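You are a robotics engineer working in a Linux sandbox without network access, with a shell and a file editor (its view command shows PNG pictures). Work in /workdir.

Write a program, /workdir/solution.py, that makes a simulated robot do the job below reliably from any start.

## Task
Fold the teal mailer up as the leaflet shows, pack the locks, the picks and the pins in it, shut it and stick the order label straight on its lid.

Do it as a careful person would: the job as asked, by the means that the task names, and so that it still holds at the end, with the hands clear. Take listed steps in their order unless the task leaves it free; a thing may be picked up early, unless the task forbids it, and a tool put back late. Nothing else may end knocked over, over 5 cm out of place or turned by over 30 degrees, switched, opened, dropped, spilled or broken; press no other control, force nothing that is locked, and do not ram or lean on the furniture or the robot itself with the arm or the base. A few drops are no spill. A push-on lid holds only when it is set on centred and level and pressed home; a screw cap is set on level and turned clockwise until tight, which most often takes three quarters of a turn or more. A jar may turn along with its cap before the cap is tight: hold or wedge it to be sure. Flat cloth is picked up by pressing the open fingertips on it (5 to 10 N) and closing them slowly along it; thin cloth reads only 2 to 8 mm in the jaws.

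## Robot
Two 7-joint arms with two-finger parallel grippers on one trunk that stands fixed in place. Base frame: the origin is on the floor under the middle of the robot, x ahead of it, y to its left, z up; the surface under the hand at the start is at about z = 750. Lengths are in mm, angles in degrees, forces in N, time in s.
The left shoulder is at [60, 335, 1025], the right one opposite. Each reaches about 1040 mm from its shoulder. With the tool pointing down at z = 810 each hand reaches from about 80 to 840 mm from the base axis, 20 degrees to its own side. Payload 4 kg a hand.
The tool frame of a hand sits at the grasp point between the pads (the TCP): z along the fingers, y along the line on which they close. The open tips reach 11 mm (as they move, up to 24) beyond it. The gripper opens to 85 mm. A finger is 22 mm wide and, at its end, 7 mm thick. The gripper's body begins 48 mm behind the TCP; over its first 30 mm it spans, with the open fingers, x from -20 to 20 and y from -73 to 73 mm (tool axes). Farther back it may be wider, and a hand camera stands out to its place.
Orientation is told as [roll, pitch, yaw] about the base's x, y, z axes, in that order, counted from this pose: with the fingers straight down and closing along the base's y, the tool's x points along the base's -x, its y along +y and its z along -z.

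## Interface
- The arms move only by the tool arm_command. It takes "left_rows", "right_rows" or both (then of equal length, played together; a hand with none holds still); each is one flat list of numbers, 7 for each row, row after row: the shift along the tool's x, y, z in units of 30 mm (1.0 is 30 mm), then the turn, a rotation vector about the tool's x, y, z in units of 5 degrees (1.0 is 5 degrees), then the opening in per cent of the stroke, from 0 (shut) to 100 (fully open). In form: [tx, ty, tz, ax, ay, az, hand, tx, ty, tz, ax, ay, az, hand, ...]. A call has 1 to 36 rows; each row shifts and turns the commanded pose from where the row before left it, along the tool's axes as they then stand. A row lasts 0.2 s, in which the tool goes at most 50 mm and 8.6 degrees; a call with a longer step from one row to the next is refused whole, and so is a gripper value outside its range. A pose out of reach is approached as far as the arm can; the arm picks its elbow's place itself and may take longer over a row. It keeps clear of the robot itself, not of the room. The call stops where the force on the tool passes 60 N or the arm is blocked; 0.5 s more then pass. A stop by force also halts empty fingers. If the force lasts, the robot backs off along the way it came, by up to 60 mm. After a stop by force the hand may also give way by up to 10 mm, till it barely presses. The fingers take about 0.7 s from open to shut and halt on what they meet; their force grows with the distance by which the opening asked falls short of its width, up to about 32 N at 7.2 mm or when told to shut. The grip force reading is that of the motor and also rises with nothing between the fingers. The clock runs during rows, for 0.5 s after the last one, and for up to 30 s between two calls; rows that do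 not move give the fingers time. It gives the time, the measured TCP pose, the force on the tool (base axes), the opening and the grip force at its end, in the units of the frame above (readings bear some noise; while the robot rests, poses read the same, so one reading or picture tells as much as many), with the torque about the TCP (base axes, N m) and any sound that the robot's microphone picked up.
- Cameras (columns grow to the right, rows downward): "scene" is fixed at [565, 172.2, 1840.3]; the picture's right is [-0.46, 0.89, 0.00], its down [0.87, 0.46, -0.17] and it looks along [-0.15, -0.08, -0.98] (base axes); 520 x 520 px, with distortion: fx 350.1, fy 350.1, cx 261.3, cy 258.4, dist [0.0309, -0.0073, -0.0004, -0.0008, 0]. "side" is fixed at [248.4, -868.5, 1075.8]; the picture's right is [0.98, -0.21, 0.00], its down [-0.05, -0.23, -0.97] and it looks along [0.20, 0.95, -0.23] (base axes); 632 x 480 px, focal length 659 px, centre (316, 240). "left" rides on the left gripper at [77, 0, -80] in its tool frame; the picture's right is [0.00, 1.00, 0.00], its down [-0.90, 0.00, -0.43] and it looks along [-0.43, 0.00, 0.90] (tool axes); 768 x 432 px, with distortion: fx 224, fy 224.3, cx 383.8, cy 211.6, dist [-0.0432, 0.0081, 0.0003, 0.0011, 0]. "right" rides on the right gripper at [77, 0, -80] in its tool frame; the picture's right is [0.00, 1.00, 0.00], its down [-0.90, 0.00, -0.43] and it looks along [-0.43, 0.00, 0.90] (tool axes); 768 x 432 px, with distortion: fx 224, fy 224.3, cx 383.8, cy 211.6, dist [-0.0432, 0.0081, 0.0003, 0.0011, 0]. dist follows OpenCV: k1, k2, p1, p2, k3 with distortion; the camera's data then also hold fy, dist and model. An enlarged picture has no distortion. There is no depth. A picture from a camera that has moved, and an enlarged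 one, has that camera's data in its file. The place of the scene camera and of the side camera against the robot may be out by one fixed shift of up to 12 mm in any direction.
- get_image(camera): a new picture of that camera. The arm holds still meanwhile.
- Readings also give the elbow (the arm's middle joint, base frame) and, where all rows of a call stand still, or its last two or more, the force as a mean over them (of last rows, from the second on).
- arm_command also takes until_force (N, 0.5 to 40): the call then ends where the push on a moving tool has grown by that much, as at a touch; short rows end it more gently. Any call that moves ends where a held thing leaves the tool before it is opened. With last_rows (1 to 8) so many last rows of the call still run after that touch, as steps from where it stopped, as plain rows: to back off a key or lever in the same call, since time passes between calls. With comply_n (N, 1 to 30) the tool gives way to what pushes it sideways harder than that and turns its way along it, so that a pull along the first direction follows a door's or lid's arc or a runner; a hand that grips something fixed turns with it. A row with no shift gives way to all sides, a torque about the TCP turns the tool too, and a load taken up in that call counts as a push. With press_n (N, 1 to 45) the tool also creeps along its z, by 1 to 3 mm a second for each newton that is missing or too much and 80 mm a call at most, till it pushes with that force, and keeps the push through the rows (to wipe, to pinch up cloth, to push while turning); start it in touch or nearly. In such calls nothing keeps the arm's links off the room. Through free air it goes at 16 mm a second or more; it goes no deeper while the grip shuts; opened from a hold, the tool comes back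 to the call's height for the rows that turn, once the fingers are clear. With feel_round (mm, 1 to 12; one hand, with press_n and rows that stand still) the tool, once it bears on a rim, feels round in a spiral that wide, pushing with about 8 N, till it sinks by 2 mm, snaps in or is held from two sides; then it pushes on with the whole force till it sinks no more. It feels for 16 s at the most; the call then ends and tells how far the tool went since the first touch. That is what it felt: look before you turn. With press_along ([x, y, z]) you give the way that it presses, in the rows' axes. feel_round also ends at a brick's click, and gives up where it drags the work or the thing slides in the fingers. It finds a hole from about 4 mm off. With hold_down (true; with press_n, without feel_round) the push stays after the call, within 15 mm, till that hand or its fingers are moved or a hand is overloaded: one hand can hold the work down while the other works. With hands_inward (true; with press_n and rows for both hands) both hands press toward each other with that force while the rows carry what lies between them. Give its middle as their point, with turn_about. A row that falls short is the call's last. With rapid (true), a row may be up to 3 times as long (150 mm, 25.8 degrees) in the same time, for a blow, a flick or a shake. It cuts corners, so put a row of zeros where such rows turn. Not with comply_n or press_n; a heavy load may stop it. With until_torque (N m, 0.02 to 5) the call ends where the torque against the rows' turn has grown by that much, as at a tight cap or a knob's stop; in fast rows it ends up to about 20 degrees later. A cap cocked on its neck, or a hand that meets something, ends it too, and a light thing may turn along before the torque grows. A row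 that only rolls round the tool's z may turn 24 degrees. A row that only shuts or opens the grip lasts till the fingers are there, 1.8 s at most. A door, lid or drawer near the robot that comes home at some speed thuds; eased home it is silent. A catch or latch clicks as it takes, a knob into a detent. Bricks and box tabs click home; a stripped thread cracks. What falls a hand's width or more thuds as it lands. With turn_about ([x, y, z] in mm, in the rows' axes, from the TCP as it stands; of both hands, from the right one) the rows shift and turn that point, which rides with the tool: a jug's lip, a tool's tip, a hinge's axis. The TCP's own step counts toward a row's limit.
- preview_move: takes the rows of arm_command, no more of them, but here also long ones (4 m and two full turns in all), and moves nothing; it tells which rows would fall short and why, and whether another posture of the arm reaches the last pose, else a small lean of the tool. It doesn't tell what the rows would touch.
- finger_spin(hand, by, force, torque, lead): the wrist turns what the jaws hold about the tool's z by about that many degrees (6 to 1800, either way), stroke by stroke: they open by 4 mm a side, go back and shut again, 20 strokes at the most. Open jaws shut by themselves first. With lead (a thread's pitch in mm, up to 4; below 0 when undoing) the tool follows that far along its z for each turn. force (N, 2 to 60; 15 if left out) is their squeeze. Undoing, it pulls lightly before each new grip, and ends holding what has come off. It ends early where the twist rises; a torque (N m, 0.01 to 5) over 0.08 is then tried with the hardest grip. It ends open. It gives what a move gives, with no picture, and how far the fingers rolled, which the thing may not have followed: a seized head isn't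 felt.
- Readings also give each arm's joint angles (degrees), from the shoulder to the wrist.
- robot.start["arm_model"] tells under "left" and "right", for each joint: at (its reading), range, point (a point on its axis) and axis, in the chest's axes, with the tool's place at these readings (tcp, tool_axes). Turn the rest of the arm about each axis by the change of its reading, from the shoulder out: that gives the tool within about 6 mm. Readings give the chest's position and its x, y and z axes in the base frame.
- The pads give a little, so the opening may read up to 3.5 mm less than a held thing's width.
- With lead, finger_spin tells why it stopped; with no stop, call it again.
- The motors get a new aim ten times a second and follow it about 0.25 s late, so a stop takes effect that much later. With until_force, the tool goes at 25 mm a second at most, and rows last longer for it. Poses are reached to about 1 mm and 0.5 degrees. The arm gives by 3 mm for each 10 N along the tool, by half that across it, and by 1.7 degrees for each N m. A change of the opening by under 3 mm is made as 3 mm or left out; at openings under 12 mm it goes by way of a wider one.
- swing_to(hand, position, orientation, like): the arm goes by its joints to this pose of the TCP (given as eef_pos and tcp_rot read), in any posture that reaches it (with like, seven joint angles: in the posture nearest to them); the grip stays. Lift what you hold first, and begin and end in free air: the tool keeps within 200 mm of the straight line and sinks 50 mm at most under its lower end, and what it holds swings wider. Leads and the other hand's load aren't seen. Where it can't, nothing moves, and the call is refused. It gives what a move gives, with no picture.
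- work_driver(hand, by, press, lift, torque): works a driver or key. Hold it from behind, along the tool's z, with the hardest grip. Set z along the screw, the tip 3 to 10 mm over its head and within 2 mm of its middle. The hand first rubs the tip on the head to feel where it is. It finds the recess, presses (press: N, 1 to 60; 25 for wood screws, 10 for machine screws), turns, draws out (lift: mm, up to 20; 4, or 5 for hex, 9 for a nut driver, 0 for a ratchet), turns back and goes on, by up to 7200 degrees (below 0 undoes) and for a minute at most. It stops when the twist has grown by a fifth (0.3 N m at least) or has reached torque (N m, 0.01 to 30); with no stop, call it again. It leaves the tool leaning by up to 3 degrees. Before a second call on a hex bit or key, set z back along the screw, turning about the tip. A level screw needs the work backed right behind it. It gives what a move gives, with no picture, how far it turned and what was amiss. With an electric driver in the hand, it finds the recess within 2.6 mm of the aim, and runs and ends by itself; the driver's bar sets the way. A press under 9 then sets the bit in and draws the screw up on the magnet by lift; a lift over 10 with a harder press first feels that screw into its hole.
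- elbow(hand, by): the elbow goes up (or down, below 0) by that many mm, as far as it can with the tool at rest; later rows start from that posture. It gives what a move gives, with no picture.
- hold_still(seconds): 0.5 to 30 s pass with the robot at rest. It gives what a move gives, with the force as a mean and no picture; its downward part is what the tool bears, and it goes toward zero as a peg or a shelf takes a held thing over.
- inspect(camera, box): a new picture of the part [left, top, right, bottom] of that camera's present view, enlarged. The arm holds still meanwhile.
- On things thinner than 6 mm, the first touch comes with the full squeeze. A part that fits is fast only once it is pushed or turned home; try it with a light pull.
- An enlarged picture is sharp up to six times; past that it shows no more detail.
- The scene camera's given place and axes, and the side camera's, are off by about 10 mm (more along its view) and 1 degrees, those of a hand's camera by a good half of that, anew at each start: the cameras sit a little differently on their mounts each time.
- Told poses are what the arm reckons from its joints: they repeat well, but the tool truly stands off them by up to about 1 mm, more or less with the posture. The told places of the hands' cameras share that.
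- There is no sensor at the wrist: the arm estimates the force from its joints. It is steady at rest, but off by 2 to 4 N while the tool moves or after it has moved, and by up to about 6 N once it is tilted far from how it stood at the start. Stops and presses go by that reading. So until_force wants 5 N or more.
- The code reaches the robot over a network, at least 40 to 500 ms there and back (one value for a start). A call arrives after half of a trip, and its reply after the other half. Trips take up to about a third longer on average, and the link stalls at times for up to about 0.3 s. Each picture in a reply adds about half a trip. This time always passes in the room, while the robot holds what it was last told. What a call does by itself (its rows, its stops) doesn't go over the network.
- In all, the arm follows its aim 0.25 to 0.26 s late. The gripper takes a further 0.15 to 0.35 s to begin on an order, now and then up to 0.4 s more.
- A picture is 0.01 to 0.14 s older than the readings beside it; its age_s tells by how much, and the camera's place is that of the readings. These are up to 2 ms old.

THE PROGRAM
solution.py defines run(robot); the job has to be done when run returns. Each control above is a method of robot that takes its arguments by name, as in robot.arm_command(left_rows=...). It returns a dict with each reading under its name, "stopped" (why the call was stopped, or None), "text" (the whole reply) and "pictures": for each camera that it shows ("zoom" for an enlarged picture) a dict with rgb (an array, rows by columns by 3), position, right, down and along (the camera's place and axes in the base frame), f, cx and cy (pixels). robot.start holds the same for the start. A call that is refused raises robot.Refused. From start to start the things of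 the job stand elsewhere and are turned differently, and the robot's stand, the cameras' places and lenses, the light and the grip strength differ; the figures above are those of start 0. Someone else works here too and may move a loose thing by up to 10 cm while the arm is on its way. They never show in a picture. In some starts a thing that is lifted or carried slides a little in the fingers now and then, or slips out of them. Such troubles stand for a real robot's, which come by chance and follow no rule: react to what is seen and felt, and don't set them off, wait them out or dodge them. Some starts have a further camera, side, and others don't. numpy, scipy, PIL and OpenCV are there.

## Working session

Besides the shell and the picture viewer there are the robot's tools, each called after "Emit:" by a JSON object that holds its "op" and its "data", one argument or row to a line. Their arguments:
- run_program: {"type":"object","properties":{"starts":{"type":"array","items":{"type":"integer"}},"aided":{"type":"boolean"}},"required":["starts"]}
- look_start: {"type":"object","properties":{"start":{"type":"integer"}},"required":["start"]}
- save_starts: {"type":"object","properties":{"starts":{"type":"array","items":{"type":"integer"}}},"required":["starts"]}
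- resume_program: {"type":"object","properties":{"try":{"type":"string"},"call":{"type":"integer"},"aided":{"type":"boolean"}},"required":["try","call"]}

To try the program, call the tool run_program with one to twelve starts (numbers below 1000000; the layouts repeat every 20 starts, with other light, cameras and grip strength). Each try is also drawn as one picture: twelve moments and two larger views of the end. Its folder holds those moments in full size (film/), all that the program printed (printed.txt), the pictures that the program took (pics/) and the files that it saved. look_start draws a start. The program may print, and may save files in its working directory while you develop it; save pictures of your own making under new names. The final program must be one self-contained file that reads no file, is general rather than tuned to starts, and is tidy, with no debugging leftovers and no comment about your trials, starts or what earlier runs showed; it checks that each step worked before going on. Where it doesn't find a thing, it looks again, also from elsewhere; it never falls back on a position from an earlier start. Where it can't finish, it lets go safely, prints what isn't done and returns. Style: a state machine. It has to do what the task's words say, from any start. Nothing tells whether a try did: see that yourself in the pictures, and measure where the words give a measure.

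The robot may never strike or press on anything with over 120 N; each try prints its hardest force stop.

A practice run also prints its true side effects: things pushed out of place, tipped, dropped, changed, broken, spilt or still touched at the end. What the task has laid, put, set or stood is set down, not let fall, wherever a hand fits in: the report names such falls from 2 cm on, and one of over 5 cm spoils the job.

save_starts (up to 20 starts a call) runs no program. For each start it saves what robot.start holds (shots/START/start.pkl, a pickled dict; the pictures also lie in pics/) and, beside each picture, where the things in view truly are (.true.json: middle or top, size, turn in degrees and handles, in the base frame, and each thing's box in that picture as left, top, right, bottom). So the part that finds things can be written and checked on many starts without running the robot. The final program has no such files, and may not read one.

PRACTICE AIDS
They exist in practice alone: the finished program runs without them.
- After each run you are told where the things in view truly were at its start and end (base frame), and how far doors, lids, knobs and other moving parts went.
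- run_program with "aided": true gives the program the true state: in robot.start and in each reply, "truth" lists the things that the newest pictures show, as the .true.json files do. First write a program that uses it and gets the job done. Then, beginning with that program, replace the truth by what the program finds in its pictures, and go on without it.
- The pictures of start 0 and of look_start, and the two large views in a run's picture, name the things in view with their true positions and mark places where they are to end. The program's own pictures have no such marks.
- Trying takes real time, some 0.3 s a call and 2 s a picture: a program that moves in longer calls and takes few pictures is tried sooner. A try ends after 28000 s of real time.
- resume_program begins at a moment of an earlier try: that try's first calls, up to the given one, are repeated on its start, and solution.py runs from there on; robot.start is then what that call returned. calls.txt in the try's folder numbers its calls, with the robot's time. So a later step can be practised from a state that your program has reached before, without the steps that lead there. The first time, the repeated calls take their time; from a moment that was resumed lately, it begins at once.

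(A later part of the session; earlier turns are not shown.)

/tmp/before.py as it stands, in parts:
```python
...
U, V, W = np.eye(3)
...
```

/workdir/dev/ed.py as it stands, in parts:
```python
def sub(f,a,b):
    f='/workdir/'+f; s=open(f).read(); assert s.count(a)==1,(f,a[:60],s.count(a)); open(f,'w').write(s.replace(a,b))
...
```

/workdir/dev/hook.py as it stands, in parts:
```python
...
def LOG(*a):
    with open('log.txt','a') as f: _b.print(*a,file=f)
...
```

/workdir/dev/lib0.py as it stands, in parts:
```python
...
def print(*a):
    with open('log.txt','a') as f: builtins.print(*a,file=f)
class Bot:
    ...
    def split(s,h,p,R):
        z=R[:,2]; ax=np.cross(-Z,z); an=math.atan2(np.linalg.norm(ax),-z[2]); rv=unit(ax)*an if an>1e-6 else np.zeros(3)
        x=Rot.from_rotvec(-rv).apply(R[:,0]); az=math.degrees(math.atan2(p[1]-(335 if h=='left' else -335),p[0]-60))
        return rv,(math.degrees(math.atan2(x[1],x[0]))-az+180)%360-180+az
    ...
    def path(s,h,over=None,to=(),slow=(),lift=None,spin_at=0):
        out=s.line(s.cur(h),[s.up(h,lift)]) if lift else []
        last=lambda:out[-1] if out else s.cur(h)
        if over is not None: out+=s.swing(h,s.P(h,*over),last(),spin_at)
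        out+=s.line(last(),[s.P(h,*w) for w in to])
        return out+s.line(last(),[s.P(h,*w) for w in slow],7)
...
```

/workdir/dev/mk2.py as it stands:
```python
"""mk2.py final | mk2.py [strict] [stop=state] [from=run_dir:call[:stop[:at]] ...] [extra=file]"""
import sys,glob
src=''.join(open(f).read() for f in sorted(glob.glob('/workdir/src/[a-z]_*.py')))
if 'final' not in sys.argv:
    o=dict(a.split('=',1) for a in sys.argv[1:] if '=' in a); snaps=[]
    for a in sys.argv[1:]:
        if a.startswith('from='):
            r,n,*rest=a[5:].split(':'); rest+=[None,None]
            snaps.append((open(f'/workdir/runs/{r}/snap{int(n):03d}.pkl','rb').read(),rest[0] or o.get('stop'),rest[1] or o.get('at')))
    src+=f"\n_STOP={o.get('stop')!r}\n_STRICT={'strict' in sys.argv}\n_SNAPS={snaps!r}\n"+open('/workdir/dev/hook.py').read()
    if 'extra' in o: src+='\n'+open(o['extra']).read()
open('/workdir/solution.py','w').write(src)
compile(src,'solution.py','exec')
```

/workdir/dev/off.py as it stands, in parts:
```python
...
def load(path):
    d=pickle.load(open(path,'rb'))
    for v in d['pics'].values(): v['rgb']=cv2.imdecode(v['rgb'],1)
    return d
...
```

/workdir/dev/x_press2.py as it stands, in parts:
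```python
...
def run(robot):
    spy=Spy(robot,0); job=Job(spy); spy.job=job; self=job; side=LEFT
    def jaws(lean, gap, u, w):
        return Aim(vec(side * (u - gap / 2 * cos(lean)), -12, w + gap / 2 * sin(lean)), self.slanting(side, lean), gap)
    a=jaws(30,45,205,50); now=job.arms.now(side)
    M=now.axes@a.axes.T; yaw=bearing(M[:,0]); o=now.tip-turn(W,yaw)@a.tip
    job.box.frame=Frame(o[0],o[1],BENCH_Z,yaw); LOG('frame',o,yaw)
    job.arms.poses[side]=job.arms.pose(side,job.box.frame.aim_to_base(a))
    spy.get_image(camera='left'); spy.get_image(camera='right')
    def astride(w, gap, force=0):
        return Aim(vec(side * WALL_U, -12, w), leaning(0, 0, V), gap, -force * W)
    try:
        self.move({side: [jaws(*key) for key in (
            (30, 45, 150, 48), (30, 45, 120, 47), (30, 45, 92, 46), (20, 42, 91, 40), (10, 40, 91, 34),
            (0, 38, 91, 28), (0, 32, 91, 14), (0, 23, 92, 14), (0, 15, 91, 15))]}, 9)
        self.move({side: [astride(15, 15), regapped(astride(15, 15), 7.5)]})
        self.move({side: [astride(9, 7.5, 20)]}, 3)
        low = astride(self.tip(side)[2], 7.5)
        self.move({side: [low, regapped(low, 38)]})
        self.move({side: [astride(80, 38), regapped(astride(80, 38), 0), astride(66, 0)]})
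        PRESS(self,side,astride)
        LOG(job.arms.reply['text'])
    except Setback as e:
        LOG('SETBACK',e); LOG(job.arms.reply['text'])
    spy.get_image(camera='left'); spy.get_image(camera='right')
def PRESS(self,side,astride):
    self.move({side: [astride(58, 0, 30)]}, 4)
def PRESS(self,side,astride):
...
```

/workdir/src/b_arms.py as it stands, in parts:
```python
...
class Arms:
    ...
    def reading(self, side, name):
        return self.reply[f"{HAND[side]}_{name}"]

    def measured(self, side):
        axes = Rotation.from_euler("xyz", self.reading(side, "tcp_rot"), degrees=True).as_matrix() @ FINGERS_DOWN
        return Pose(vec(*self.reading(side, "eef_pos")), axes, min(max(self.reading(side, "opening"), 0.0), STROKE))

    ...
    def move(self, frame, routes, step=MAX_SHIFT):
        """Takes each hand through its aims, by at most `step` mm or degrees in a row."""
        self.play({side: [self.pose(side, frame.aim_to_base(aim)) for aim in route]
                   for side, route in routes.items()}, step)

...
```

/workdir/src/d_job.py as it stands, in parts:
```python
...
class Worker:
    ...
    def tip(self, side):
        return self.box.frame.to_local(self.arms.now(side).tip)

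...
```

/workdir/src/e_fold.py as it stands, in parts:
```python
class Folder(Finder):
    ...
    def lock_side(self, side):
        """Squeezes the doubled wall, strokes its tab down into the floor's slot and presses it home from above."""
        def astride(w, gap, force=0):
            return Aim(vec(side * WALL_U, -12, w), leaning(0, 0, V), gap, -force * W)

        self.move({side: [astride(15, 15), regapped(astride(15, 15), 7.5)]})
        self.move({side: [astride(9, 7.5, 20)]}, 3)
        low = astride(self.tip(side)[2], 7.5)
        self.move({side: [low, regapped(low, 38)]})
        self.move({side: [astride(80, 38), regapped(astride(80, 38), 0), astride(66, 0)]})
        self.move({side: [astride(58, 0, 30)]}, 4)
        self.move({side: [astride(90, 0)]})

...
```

Emit:
{"op": "resume_program", "data": {
  "try": "100_start2020",
  "call": 182,
  "aided": true
}}

```text
start 2020: the program ran to its end; ended at 479 s after 15 calls; force stops 2, the hardest at 60 N; side effects: order box right side is still touched; order box right inner is still touched; picture: runs/102_start2020/film.png
truly, at the start (base frame, mm): teal mailer middle [387.0, 94.0, 751.0], turned -90.0 degrees; locks middle [470.0, 456.0, 767.0], turned -99.0 degrees; teal mailer inside top [391.0, 94.0, 753.0], turned -90.0 degrees; picks middle [333.0, 484.0, 767.0], turned -97.0 degrees; pins middle [401.0, 470.0, 767.0], turned -106.0 degrees; order label middle [396.0, -253.0, 825.0], turned -89.0 degrees; teal mailer right outer wall middle [387.0, -22.0, 751.0], turned to -0.0 degrees (shut 90.0, open 0.0); teal mailer front wall middle [308.0, 94.0, 751.0], turned to 0.0 degrees (shut 90.0, open 0.0); teal mailer right front ear middle [310.0, -13.0, 751.0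], turned to -0.0 degrees (shut 90.0, open 0.0); teal mailer back wall middle [466.0, 94.0, 751.0], turned to -0.0 degrees (shut 90.0, open 0.0); teal mailer right wall top middle [387.0, -53.0, 751.0], turned to -0.0 degrees (shut 90.0, open 0.0); teal mailer right back ear middle [465.0, -13.0, 751.0], turned to 0.0 degrees (shut 90.0, open 0.0); teal mailer right inner wall middle [387.0, -83.0, 751.0], turned to -0.0 degrees (shut 90.0, open 0.0); teal mailer left outer wall middle [387.0, 210.0, 751.0], turned to -0.0 degrees (shut 90.0, open 0.0); teal mailer left front ear middle [309.0, 201.0, 751.0], turned to -0.0 degrees (shut 90.0, open 0.0); goods board middle [401.0, 470.0, 754.0], turned -102.0 degrees
truly, at the end (base frame, mm): teal mailer middle [379.0, 71.0, 751.0], turned -88.0 degrees; locks middle [470.0, 456.0, 767.0], turned -99.0 degrees; teal mailer inside top [383.0, 71.0, 753.0], turned -88.0 degrees; picks middle [333.0, 484.0, 767.0], turned -97.0 degrees; pins middle [401.0, 470.0, 767.0], turned -106.0 degrees; order label middle [396.0, -253.0, 825.0], turned -89.0 degrees; teal mailer right wall top middle [381.0, -14.0, 806.0], turned to 94.9 degrees (shut 90.0, open 0.0); teal mailer right outer wall middle [382.0, -17.0, 779.0], turned to 89.6 degrees (shut 90.0, open 0.0); teal mailer right inner wall middle [381.0, -11.0, 779.0], turned to 85.6 degrees (shut 90.0, open 0.0); teal mailer right front ear middle [352.0, -15.0, 778.0], turned to 89.4 degrees (shut 90.0, open 0.0); teal mailer left wall top middle [377.0, 156.0, 806.0], turned to 94.7 degrees (shut 90.0, open 0.0); teal mailer right back ear middle [411.0, -13.0, 778.0], turned to 89.4 degrees (shut 90.0, open 0.0); teal mailer left outer wall middle [377.0, 160.0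, 779.0], turned to 89.5 degrees (shut 90.0, open 0.0); teal mailer left inner wall middle [377.0, 153.0, 779.0], turned to 84.6 degrees (shut 90.0, open 0.0); teal mailer left front ear middle [348.0, 156.0, 778.0], turned to 89.4 degrees (shut 90.0, open 0.0); teal mailer left back ear middle [406.0, 157.0, 778.0], turned to 89.4 degrees (shut 90.0, open 0.0)
truly, parts that move: teal mailer right outer wall turns from 90 (shut) to 0 (open) degrees: -0 at the start, -0 to 89.8 on the way, 89.6 at the end; teal mailer front wall turns from 90 (shut) to 0 (open) degrees: 0 at the start, 0 to 88.7 on the way, 88.7 at the end; teal mailer right front ear turns from 90 (shut) to 0 (open) degrees: -0 at the start, -0 to 89.5 on the way, 89.4 at the end; teal mailer back wall turns from 90 (shut) to 0 (open) degrees: -0 at the start, -0 to -0 on the way, -0 at the end; teal mailer right wall top turns from 90 (shut) to 0 (open) degrees: -0 at the start, -0 to 94.9 on the way, 94.9 at the end; teal mailer right back ear turns from 90 (shut) to 0 (open) degrees: 0 at the start, 0 to 89.5 on the way, 89.4 at the end; teal mailer right inner wall turns from 90 (shut) to 0 (open) degrees: -0 at the start, -0 to 85.7 on the way, 85.6 at the end; teal mailer left outer wall turns from 90 (shut) to 0 (open) degrees: -0 at the start, -0 to 90 on the way, 89.5 at the end
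```

```bash
cd /workdir; cp bak/solution_100.py solution.py; grep -v "12 66\] | $\|11 66\] | $" runs/102_start2020/log.txt | cut -c1-200 | head -60
```

```text
frame [379.6  71.5 750.1] -88.62902105136635
#1  look | box(0,-1,1;0)
#3  l[-83 -11 15] F(7 1 -0) op15.6/4N swl=-20 | Lback_ear=89 Lfront_ear=89 Linner=97 Louter=89 Ltop=74
#4  l[-86 -11 15] op9.2/13N | Linner=110 Ltop=70
#5  l[-86 -11 9] F(0 4 21) op9.2/14N | Linner=98 Ltop=83 !heard: click
#6  l[-86 -11 10] | 
#7  l[-86 -11 65] | 
#8 PRESS l[-86 -12 57] F(3 1 30) | Linner=84 Ltop=95
ok 4 30
#10 PRESS l[-86 -12 58] |  !stopped in row 6 (left hand): the force on the tool passed its limit at 60 N (the readings are from after the stop); the commanded pose is now the measured one
STOP 4 30 stopped in row 6 (left hand): 
#12 PRESS l[-85 -13 58] |  !stopped in row 12 (left hand): the force on the tool passed its limit at 60 N (the readings are from after the stop); the commanded pose is now the measured one
STOP 2 30 stopped in row 12 (left hand):
#13 PRESS l[-86 -12 65] | 
time_s: 478.0
left_eef_pos: [365.6, 156.7, 839.7]
left_tcp_rot: [-0.3, -0.2, -178.6]
left_wrist_force: [0.4, 0.0, -1.3]
left_wrist_torque: [-0.09, 0.09, 0.01]
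left_opening: 0.0
left_finger_force: 27.6
left_joint angles: [62.0, 29.2, 44.3, 122.0, -31.0, 40.8, 1.5]
left_elbow: [164.2, 149.0, 1390.1]
right_eef_pos: [372.1, -14.4, 800.7]
right_tcp_rot: [-0.1, 0.0, -178.5]
right_wrist_force: [-0.2, 1.1, 0.2]
right_wrist_torque: [-0.2, -0.01, 0.18]
right_opening: 9.6
right_finger_force: 33.7
right_joint angles: [53.0, 37.2, 11.6, 106.0, -11.6, 37.9, -32.9]
right_elbow: [217.9, -128.9, 1358.9]
left joints allow a turn about the tool's z of: [280.0, -220.0]
chest position: [-0.1, 0.0, 1024.8]
chest axes: [[1.0, 0.0, 0.0], [0.0, 1.0, 0.0], [0.0, 0.0, 1.0]]
stops so far: 2, the hardest at 60 N
```

```bash
cd /workdir; cat dev/x_press.py > dev/x_press2.py; cat >> dev/x_press2.py <<'E'
def PRESS(self,side,astride):
    def rep(tag,f,n):
        res=[]
        for k in range(n):
            try:
                f(); F=self.arms.reading(side,'wrist_force'); res.append(f'{F[2]:.0f}@{self.tip(side)[2]:.1f}')
            except Setback as e: res.append('STOP'+str(e)[14:17])
            self.move({side: [astride(66, 0)]})
        LOG('RES',tag,res)
    for force in (18,22,26,30):
        rep(f'f{force}',lambda: self.move({side: [astride(58, 0, force)]}, 4),5)
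    def creep(n):
        self.move({side: [astride(59, 0)]}, 4)
        r=self.robot.arm_command(left_rows=[0,0,0,0,0,0,0]*5,press_n=n); self.arms.reply=r
        if r['stopped']: LOG(r['stopped'])
        self.arms.poses[side]=self.arms.measured(side)._replace(gap=0)
    rep('press30',lambda: creep(30),4)
    rep('press40',lambda: creep(40),3)
E
python3 dev/mk2.py extra=dev/x_press2.py
```

```text
(no output)
```

Emit:
{"op": "resume_program", "data": {
  "try": "100_start2020",
  "call": 182
}}

```text
start 2020: the program ran to its end; ended at 547 s after 70 calls; force stops 1, the hardest at 60 N; side effects: order box right side is still touched; order box right inner is still touched; order box left roll is still touched; picture: runs/103_start2020/film.png
truly, at the start (base frame, mm): teal mailer middle [387.0, 94.0, 751.0], turned -90.0 degrees; locks middle [470.0, 456.0, 767.0], turned -99.0 degrees; teal mailer inside top [391.0, 94.0, 753.0], turned -90.0 degrees; picks middle [333.0, 484.0, 767.0], turned -97.0 degrees; pins middle [401.0, 470.0, 767.0], turned -106.0 degrees; order label middle [396.0, -253.0, 825.0], turned -89.0 degrees; teal mailer right outer wall middle [387.0, -22.0, 751.0], turned to -0.0 degrees (shut 90.0, open 0.0); teal mailer front wall middle [308.0, 94.0, 751.0], turned to 0.0 degrees (shut 90.0, open 0.0); teal mailer right front ear middle [310.0, -13.0, 751.0], turned to -0.0 degrees (shut 90.0, open 0.0); teal mailer back wall middle [466.0, 94.0, 751.0], turned to -0.0 degrees (shut 90.0, open 0.0); teal mailer right wall top middle [387.0, -53.0, 751.0], turned to -0.0 degrees (shut 90.0, open 0.0); teal mailer right back ear middle [465.0, -13.0, 751.0], turned to 0.0 degrees (shut 90.0, open 0.0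); teal mailer right inner wall middle [387.0, -83.0, 751.0], turned to -0.0 degrees (shut 90.0, open 0.0); teal mailer left outer wall middle [387.0, 210.0, 751.0], turned to -0.0 degrees (shut 90.0, open 0.0); teal mailer left front ear middle [309.0, 201.0, 751.0], turned to -0.0 degrees (shut 90.0, open 0.0); goods board middle [401.0, 470.0, 754.0], turned -102.0 degrees
truly, at the end (base frame, mm): teal mailer middle [379.0, 70.0, 752.0], turned -89.0 degrees; locks middle [470.0, 456.0, 767.0], turned -99.0 degrees; teal mailer inside top [383.0, 70.0, 753.0], turned -89.0 degrees; picks middle [333.0, 484.0, 767.0], turned -97.0 degrees; pins middle [401.0, 470.0, 767.0], turned -106.0 degrees; order label middle [396.0, -253.0, 825.0], turned -89.0 degrees; teal mailer right wall top middle [381.0, -15.0, 806.0], turned to 94.7 degrees (shut 90.0, open 0.0); teal mailer right inner wall middle [381.0, -12.0, 779.0], turned to 85.8 degrees (shut 90.0, open 0.0); teal mailer right outer wall middle [381.0, -18.0, 779.0], turned to 89.8 degrees (shut 90.0, open 0.0); teal mailer left wall top middle [377.0, 155.0, 806.0], turned to 94.3 degrees (shut 90.0, open 0.0); teal mailer right front ear middle [351.0, -16.0, 778.0], turned to 89.5 degrees (shut 90.0, open 0.0); teal mailer right back ear middle [410.0, -14.0, 778.0], turned to 89.5 degrees (shut 90.0, open 0.0); teal mailer left outer wall middle [376.0, 159.0, 779.0], turned to 89.5 degrees (shut 90.0, open 0.0); teal mailer left inner wall middle [377.0, 151.0, 779.0], turned to 84.9 degrees (shut 90.0, open 0.0); teal mailer left front ear middle [347.0, 154.0, 778.0], turned to 89.4 degrees (shut 90.0, open 0.0); teal mailer left back ear middle [406.0, 156.0, 778.0], turned to 89.4 degrees (shut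 90.0, open 0.0)
truly, parts that move: teal mailer right outer wall turns from 90 (shut) to 0 (open) degrees: -0 at the start, -0 to 89.9 on the way, 89.8 at the end; teal mailer front wall turns from 90 (shut) to 0 (open) degrees: 0 at the start, 0 to 88.7 on the way, 88.7 at the end; teal mailer right front ear turns from 90 (shut) to 0 (open) degrees: -0 at the start, -0 to 89.5 on the way, 89.5 at the end; teal mailer back wall turns from 90 (shut) to 0 (open) degrees: -0 at the start, -0 to -0 on the way, -0 at the end; teal mailer right wall top turns from 90 (shut) to 0 (open) degrees: -0 at the start, -0 to 94.9 on the way, 94.7 at the end; teal mailer right back ear turns from 90 (shut) to 0 (open) degrees: 0 at the start, 0 to 89.5 on the way, 89.5 at the end; teal mailer right inner wall turns from 90 (shut) to 0 (open) degrees: -0 at the start, -0 to 85.8 on the way, 85.8 at the end; teal mailer left outer wall turns from 90 (shut) to 0 (open) degrees: -0 at the start, -0 to 90.5 on the way, 89.5 at the end
```

```bash
cd /workdir; cp bak/solution_100.py solution.py; grep "RES\|stopped\|press" runs/103_start2020/log.txt | cut -c1-230 | head -60
```

```text
RES f18 ['18@57.7', '20@57.1', '19@57.1', '18@57.2', '20@56.9']
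RES f22 ['24@57.0', '23@56.9', '24@57.1', '24@57.0', '24@57.0']
RES f26 ['29@57.2', '29@56.9', '30@57.0', '25@56.7', '26@57.0']
RES f30 ['33@57.0', '34@56.8', '36@56.8', '34@56.9', '37@56.7']
RES press30 ['30@56.7', '30@56.7', '32@56.9', '28@57.0']
#61 creep l[-84 -13 57] |  !stopped in row 5 (left hand): the force on the tool passed its limit at 60 N (the readings are from after the stop); the commanded pose is now the measured one
stopped in row 5 (left hand): the force on the tool passed its limit at 60 N (the readings are from after the stop); the commanded pose is now the measured one
RES press40 ['4@57.2', '40@56.9', '41@56.9']
```

```bash
cd /workdir; grep -h "lock_side" runs/08[4-9]_start*/log.txt runs/09*_start*/log.txt | grep -B0 "click" | awk '{print $3,$4,$5}' | sed 's/\[.* \(-\?[0-9]*\)\]/ \1/' | awk '{k=$1" "($2>40?"top":"stroke"); c[k]++} END{for(k in c) print k,c[k]}'; grep -h "click" runs/08[4-9]_start*/log.txt runs/09*_start*/log.txt | awk '{print $2}' | sort | uniq -c; grep -h "heard" runs/08[4-9]_start*/log.txt | sed 's/.*!heard/heard/' | sort | uniq -c; cat dev/ed.py; python3 - <<'E'
import pickle,glob
s=pickle.load(open(sorted(glob.glob('/workdir/shots/*/start.pkl'))[0],'rb')); print(list(s))
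E
```

```text
l top 1
l stroke 42
 stroke 84
r top 11
r stroke 31
      1 _move
     85 lock_side
     76 heard: click
      1 heard: thud
def sub(f,a,b):
    f='/workdir/'+f; s=open(f).read(); assert s.count(a)==1,(f,a[:60],s.count(a)); open(f,'w').write(s.replace(a,b))
def between(f,a,b,new):
    f='/workdir/'+f; s=open(f).read(); assert s.count(a)==1,(f,a[:60],s.count(a)); i=s.index(a); j=s.index(b,i) if b else len(s); open(f,'w').write(s[:i]+new+s[j:])
['stopped', 'text', 'time_s', 'left_eef_pos', 'left_tcp_rot', 'left_wrist_force', 'left_wrist_torque', 'left_opening', 'left_finger_force', 'left_joint angles', 'left_elbow', 'right_eef_pos', 'right_tcp_rot', 'right_wrist_force', 'right_wrist_torque', 'right_opening', 'right_finger_force', 'right_joint angles', 'right_elbow', 'chest position', 'chest axes', 'pictures', 'arm_model']
```

```bash
cd /workdir; awk '{printf "%s:%s:%s ", $1,$2,substr($4,1,3)} NR%12==0{print ""}' runs/100_start2028/calls.txt | sed -n 17,22p; ls runs/100_start2028/pics/*.png | xargs -n1 basename | tr '\n' ' '; cat dev/sheet.py
```

```text
193:462.9:get 194:467.3:arm 195:469.5:arm 196:474.5:arm 197:477.1:hol 198:479.8:arm 199:481.4:arm 200:482.4:arm 201:488.0:arm 202:489.7:arm 203:491.3:arm 204:492.9:arm 
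205:495.3:arm 206:497.2:arm 207:498.2:arm 208:500.4:arm 209:504.9:arm 210:505.0:get 211:505.2:get 212:510.5:arm 213:510.6:get 214:515.6:arm 215:515.8:get 216:517.5:arm 
217:517.6:get 218:519.6:arm 219:521.2:arm 220:522.8:hol 221:524.4:arm 222:525.5:arm 223:528.1:arm 224:528.2:get 225:528.4:get 226:533.3:arm 227:533.5:get 228:540.0:arm 
229:540.1:get 230:541.8:arm 231:541.9:get 232:544.1:arm 233:545.7:arm 234:547.0:arm 235:554.8:arm 236:558.2:arm 237:560.4:elb 238:561.4:arm 239:563.6:arm 240:568.5:arm 
241:568.6:get 242:568.8:get 243:573.5:arm 244:573.6:get 245:578.5:arm 246:578.6:get 247:580.4:arm 248:580.5:get 249:583.6:arm 250:586.0:arm 251:587.2:arm 252:590.8:arm 
253:592.6:elb 254:595.2:arm 255:597.4:arm 256:599.5:arm 257:599.6:get 258:605.7:arm 259:605.9:get 260:610.7:arm 261:611.5:arm 262:611.6:get 263:613.3:arm 264:613.4:get 
000_left.png 000_right.png 000_scene.png 000_side.png 004_left.png 005_right.png 009_left.png 010_right.png 014_left.png 015_right.png 018_right.png 020_right.png 023_left.png 024_right.png 032_left.png 033_right.png 041_left.png 042_right.png 049_left.png 050_right.png 058_left.png 059_right.png 079_left.png 080_right.png 098_left.png 112_right.png 116_right.png 124_right.png 127_left.png 128_right.png 140_right.png 154_left.png 163_left.png 179_left.png 188_right.png 205_right.png 225_left.png 226_right.png 232_left.png 250_left.png 251_right.png 254_left.png 256_left.png 258_left.png 265_left.png 266_right.png 268_left.png 271_left.png 273_left.png 284_left.png 285_right.png 287_left.png 289_left.png 291_left.png 301_left.png 303_left.png 306_left.png 308_left.png 316_left.png 319_left.png 321_left.png 323_left.png 331_left.png 333_left.png 334_right.png 342_left.png 343_right.png 351_right.png 367_left.png 382_left.png 383_right.png 385_right.png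 387_right.png 393_left.png 397_left.png 407_left.png 415_left.png 416_right.png 418_left.png 420_left.png 421_right.png import sys,glob,os
from PIL import Image, ImageDraw
run=sys.argv[1]
d=sorted(glob.glob('/workdir/runs/*'),key=os.path.getmtime)[-1] if run=='l' else sorted(glob.glob(f'/workdir/runs/{int(run):03d}_*'))[0]
fs=[f for f in sorted(glob.glob(d+'/pics/*.png')) if not os.path.basename(f).startswith('000')]
w=int(sys.argv[2]) if len(sys.argv)>2 else 480
if len(sys.argv)>3:
    sel=sys.argv[3]
    if ':' in sel: fs=eval(f'fs[{sel}]')
    elif sel[0].isalpha(): fs=[f for f in fs if sel in f.split('/')[-1]]
    else: fs=[f for f in fs if str(int(os.path.basename(f).split('_')[0])) in sel.split(',')]
nc=min(len(fs),max(1,1600//w)); ims=[]
for f in fs:
    im=Image.open(f).convert('RGB'); k=min(w/im.width,0.76*w/im.height); im=im.resize((int(im.width*k),int(im.height*k)),Image.LANCZOS)
    ImageDraw.Draw(im).text((3,3),os.path.basename(f)[:-4],fill=(255,0,0)); ims.append(im)
h=max(i.height for i in ims)
W=Image.new('RGB',(nc*w,h*((len(ims)+nc-1)//nc)))
for i,im in enumerate(ims): W.paste(im,((i%nc)*w,(i//nc)*h))
W.save('/tmp/a.png'); print(d,len(fs),W.size)
```

```bash
cd /workdir; cat > dev/sh2.py <<'E'
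import sys,glob,os
from PIL import Image, ImageDraw
d='/workdir/runs/'+sys.argv[1]; w=int(sys.argv[2]); sel=sys.argv[3].split(',')
fs=[f for f in sorted(glob.glob(d+'/pics/*.png')) if str(int(os.path.basename(f).split('_')[0])) in sel]
nc=min(len(fs),1600//w); ims=[]
for f in fs:
    im=Image.open(f).convert('RGB'); im=im.resize((w,int(im.height*w/im.width)),Image.LANCZOS); ImageDraw.Draw(im).text((3,3),os.path.basename(f)[:-4],fill=(255,0,0)); ims.append(im)
h=max(i.height for i in ims); W=Image.new('RGB',(nc*w,h*((len(ims)+nc-1)//nc)))
for i,im in enumerate(ims): W.paste(im,((i%nc)*w,(i//nc)*h))
W.save('/tmp/a.png')
E
python3 dev/sh2.py 100_start2028 500 254,256,258,268,271,273,287,289,291
```

```text
(no output)
```

View /tmp/a.png

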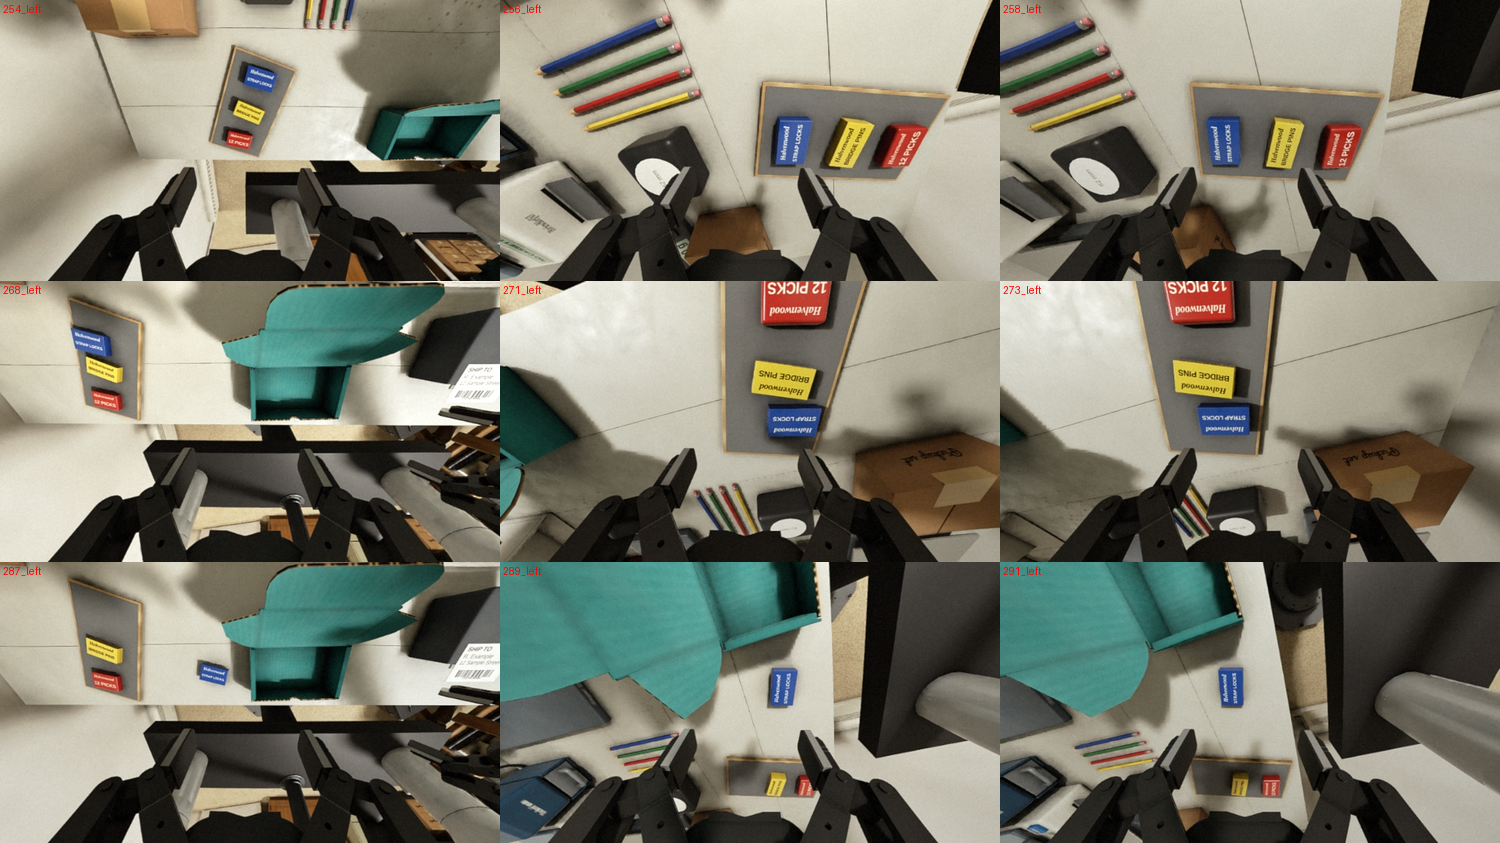

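```bash
cd /workdir; python3 - <<'E'
exec(open('dev/ed.py').read())
sub('src/e_fold.py','''        self.move({side: [astride(9, 7.5, 20)]}, 3)
        low = astride(self.tip(side)[2], 7.5)
''','''        self.move({side: [astride(9, 7.5, 20)]}, 3)
        low, clicked = astride(self.tip(side)[2], 7.5), "click" in self.arms.reply["text"]
''')
sub('src/e_fold.py','''astride(58, 0, 30)]}, 4)''','''astride(58, 0, 20 if clicked else 30)]}, 4)''')
sub('src/e_fold.py','''        """Squeezes the doubled wall, strokes its tab down into the floor's slot and presses it home from above."""''',
'''        """Squeezes the doubled wall, strokes its tab into the floor's slot and presses on top, hard if need be."""''')
E
cat dev/x_press.py > dev/x_press2.py; cat >> dev/x_press2.py <<'E'
def PRESS(self,side,astride):
    for k in range(6):
        self.move({side: [astride(58, 0, 20)]}, 4)
        self.move({side: [astride(66, 0)]})
E
python3 dev/mk2.py extra=dev/x_press2.py; grep -h "lock_side" runs/08[4-9]_start*/log.txt runs/09*_start*/log.txt | grep "click" | grep -v " 5[0-9]\]" | grep -vc "op[0-9]"
```

```text
3
```

Emit:
{"op": "resume_program", "data": {
  "try": "100_start2020",
  "call": 182,
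  "aided": true
}}

```text
start 2020: the program ran to its end; ended at 486 s after 22 calls; force stops 0; side effects: order box right side is still touched; order box right inner is still touched; picture: runs/104_start2020/film.png
truly, at the start (base frame, mm): teal mailer middle [387.0, 94.0, 751.0], turned -90.0 degrees; locks middle [470.0, 456.0, 767.0], turned -99.0 degrees; teal mailer inside top [391.0, 94.0, 753.0], turned -90.0 degrees; picks middle [333.0, 484.0, 767.0], turned -97.0 degrees; pins middle [401.0, 470.0, 767.0], turned -106.0 degrees; order label middle [396.0, -253.0, 825.0], turned -89.0 degrees; teal mailer right outer wall middle [387.0, -22.0, 751.0], turned to -0.0 degrees (shut 90.0, open 0.0); teal mailer front wall middle [308.0, 94.0, 751.0], turned to 0.0 degrees (shut 90.0, open 0.0); teal mailer right front ear middle [310.0, -13.0, 751.0], turned to -0.0 degrees (shut 90.0, open 0.0); teal mailer back wall middle [466.0, 94.0, 751.0], turned to -0.0 degrees (shut 90.0, open 0.0); teal mailer right wall top middle [387.0, -53.0, 751.0], turned to -0.0 degrees (shut 90.0, open 0.0); teal mailer right back ear middle [465.0, -13.0, 751.0], turned to 0.0 degrees (shut 90.0, open 0.0); teal mailer right inner wall middle [387.0, -83.0, 751.0], turned to -0.0 degrees (shut 90.0, open 0.0); teal mailer left outer wall middle [387.0, 210.0, 751.0], turned to -0.0 degrees (shut 90.0, open 0.0); teal mailer left front ear middle [309.0, 201.0, 751.0], turned to -0.0 degrees (shut 90.0, open 0.0); goods board middle [401.0, 470.0, 754.0], turned -102.0 degrees
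truly, at the end (base frame, mm): teal mailer middle [378.0, 72.0, 752.0], turned -88.0 degrees; locks middle [470.0, 456.0, 767.0], turned -99.0 degrees; teal mailer inside top [382.0, 72.0, 753.0], turned -88.0 degrees; picks middle [333.0, 484.0, 767.0], turned -97.0 degrees; pins middle [401.0, 470.0, 767.0], turned -106.0 degrees; order label middle [396.0, -253.0, 825.0], turned -89.0 degrees; teal mailer right wall top middle [381.0, -13.0, 806.0], turned to 93.5 degrees (shut 90.0, open 0.0); teal mailer right inner wall middle [381.0, -10.0, 779.0], turned to 86.9 degrees (shut 90.0, open 0.0); teal mailer right outer wall middle [381.0, -17.0, 779.0], turned to 89.6 degrees (shut 90.0, open 0.0); teal mailer right front ear middle [351.0, -14.0, 778.0], turned to 89.4 degrees (shut 90.0, open 0.0); teal mailer left wall top middle [376.0, 157.0, 806.0], turned to 94.0 degrees (shut 90.0, open 0.0); teal mailer right back ear middle [410.0, -13.0, 778.0], turned to 89.4 degrees (shut 90.0, open 0.0); teal mailer left inner wall middle [376.0, 153.0, 779.0], turned to 85.2 degrees (shut 90.0, open 0.0); teal mailer left outer wall middle [376.0, 160.0, 779.0], turned to 89.5 degrees (shut 90.0, open 0.0); teal mailer left front ear middle [347.0, 156.0, 778.0], turned to 89.4 degrees (shut 90.0, open 0.0); teal mailer left back ear middle [406.0, 158.0, 778.0], turned to 89.4 degrees (shut 90.0, open 0.0)
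truly, parts that move: teal mailer right outer wall turns from 90 (shut) to 0 (open) degrees: -0 at the start, -0 to 89.7 on the way, 89.6 at the end; teal mailer front wall turns from 90 (shut) to 0 (open) degrees: 0 at the start, 0 to 88.7 on the way, 88.7 at the end; teal mailer right front ear turns from 90 (shut) to 0 (open) degrees: -0 at the start, -0 to 89.4 on the way, 89.4 at the end; teal mailer back wall turns from 90 (shut) to 0 (open) degrees: -0 at the start, -0 to -0 on the way, -0 at the end; teal mailer right wall top turns from 90 (shut) to 0 (open) degrees: -0 at the start, -0 to 94.8 on the way, 93.5 at the end; teal mailer right back ear turns from 90 (shut) to 0 (open) degrees: 0 at the start, 0 to 89.4 on the way, 89.4 at the end; teal mailer right inner wall turns from 90 (shut) to 0 (open) degrees: -0 at the start, -0 to 86.9 on the way, 86.9 at the end; teal mailer left outer wall turns from 90 (shut) to 0 (open) degrees: -0 at the start, -0 to 90.2 on the way, 89.5 at the end
```

```bash
cd /workdir; python3 dev/mk2.py final; grep "^#" runs/104_start2020/log.txt | cut -c1-200 | head -30; grep -h "lock_side" runs/08[4-9]_start*/log.txt runs/09*_start*/log.txt | grep "click" | grep -v " 5[0-9]\]" | sed 's/.*\[[-0-9]* [-0-9]* \([0-9]*\)\].*/\1/' | sort -n | uniq -c | tr '\n' ';'; grep -h -B4 "lock_side.* 5[0-9]\].*click" runs/08[4-9]_start*/log.txt | cut -c1-120 | head -36
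```

```text
#1  look | box(0,-1,1;0)
#3  l[-85 -11 15] swl=-20 | Lback_ear=90 Lfront_ear=90 Linner=110 Louter=90 Ltop=70
#4  l[-85 -11 15] op14.8/0N | Linner=102 Ltop=76 !stopped in row 1 (left hand): the held thing left the tool; the commanded pose is now the measured one
#5  l[-85 -12 15] op9.2/21N r[85 -9 27] | 
#6  l[-85 -12 13] F(0 -1 30) op9.6/21N | Linner=94 Ltop=86 !heard: click
#7  l[-86 -11 14] | 
#8  l[-86 -11 66] | 
#9 PRESS l[-86 -13 57] F(0 -3 25) | Linner=86 Ltop=93
#10 PRESS l[-86 -12 66] | 
#11 PRESS l[-86 -12 57] F(1 -2 22) | 
#12 PRESS l[-86 -12 66] | 
#13 PRESS l[-86 -12 57] F(1 2 21) | 
#14 PRESS l[-85 -11 65] | 
#15 PRESS l[-85 -13 57] F(1 -1 19) | 
#16 PRESS l[-85 -11 66] | 
#17 PRESS l[-85 -12 57] F(1 -1 24) | 
#18 PRESS l[-85 -12 65] | 
#19 PRESS l[-85 -12 57] F(1 -1 21) | 
#20 PRESS l[-85 -11 65] | 
     10 2;     26 3;      6 4;      6 5;      6 6;      5 7;      1 8;      1 9;      3 10;      2 11;      2 12;      2 13;      1 14;      2 26;      2 89;#163 lock_side r[87 -11 13] op9.6/5N | Rinner=109 Rtop=71
#164 lock_side r[86 -11 2] F(0 2 13) op9.3/6N | Rinner=104 Rtop=76
#165 lock_side r[85 -11 2] F(0 1 5) | 
#166 lock_side r[85 -11 63] | 
#167 lock_side r[85 -12 57] F(1 -2 39) | Rinner=95 Rtop=85 !heard: click
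--
#159 lock_side r[85 -12 14] op9.3/6N | Rfront_ear=90 Rinner=110 Rtop=70
#160 lock_side r[86 -13 3] F(-1 1 14) op9.3/6N | 
#161 lock_side r[85 -13 3] | Rinner=108
#162 lock_side r[85 -12 63] | 
#163 lock_side r[85 -14 58] F(0 -4 38) | Rinner=97 Rtop=82 !heard: click
--
#165 lock_side r[86 -11 14] op9.8/10N | Rinner=110 Rtop=70
#166 lock_side r[86 -11 6] F(0 1 14) op9.8/10N | Rinner=103 Rtop=77
#167 lock_side r[84 -11 6] | 
#168 lock_side r[84 -10 64] | 
#169 lock_side r[84 -11 57] F(-3 -2 33) | Rinner=94 Rtop=85 !heard: click
--
#244 lock_side r[85 -11 12] op9.7/5N | Rinner=110
#245 lock_side r[86 -12 3] F(-4 1 8) op9.7/5N | Rinner=102 Rtop=79
#246 lock_side r[88 -11 2] | 
#247 lock_side r[87 -11 63] | 
#248 lock_side r[87 -12 57] F(-0 1 32) | Rinner=86 Rtop=95 !heard: click
--
#167 lock_side l[-67 89 91] F(-2 1 13) op3.3 r[86 -11 15] op9.2/17N | 
#168 lock_side r[86 -11 11] F(2 2 26) op9.2/18N | Rinner=105 Rtop=75
#169 lock_side r[86 -12 13] | 
#170 lock_side r[85 -12 66] | 
#171 lock_side r[86 -14 58] F(-1 1 32) | Rinner=97 Rtop=82 !heard: click
--
#176 lock_side r[86 -12 14] op9.6/14N | Rinner=109 Rtop=71 lid=-33
#177 lock_side r[86 -12 6] F(0 -1 21) op9.6/14N | Rinner=103 Rtop=78
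#178 lock_side r[84 -12 6] | 
#179 lock_side r[84 -12 64] | 
#180 lock_side r[85 -14 57] F(-2 -5 38) | Rinner=92 Rtop=87 !heard: click
--
```

```bash
cd /workdir; python3 dev/mk2.py final; cp solution.py bak/solution_105.py; diff bak/solution_100.py solution.py; awk 'length>120' solution.py | wc -l
```

```text
1128c1128
<         """Squeezes the doubled wall, strokes its tab down into the floor's slot and presses it home from above."""
---
>         """Squeezes the doubled wall, strokes its tab into the floor's slot and presses on top, hard if need be."""
1134c1134
<         low = astride(self.tip(side)[2], 7.5)
---
>         low, clicked = astride(self.tip(side)[2], 7.5), "click" in self.arms.reply["text"]
1137c1137
<         self.move({side: [astride(58, 0, 30)]}, 4)
---
>         self.move({side: [astride(58, 0, 20 if clicked else 30)]}, 4)
0
```

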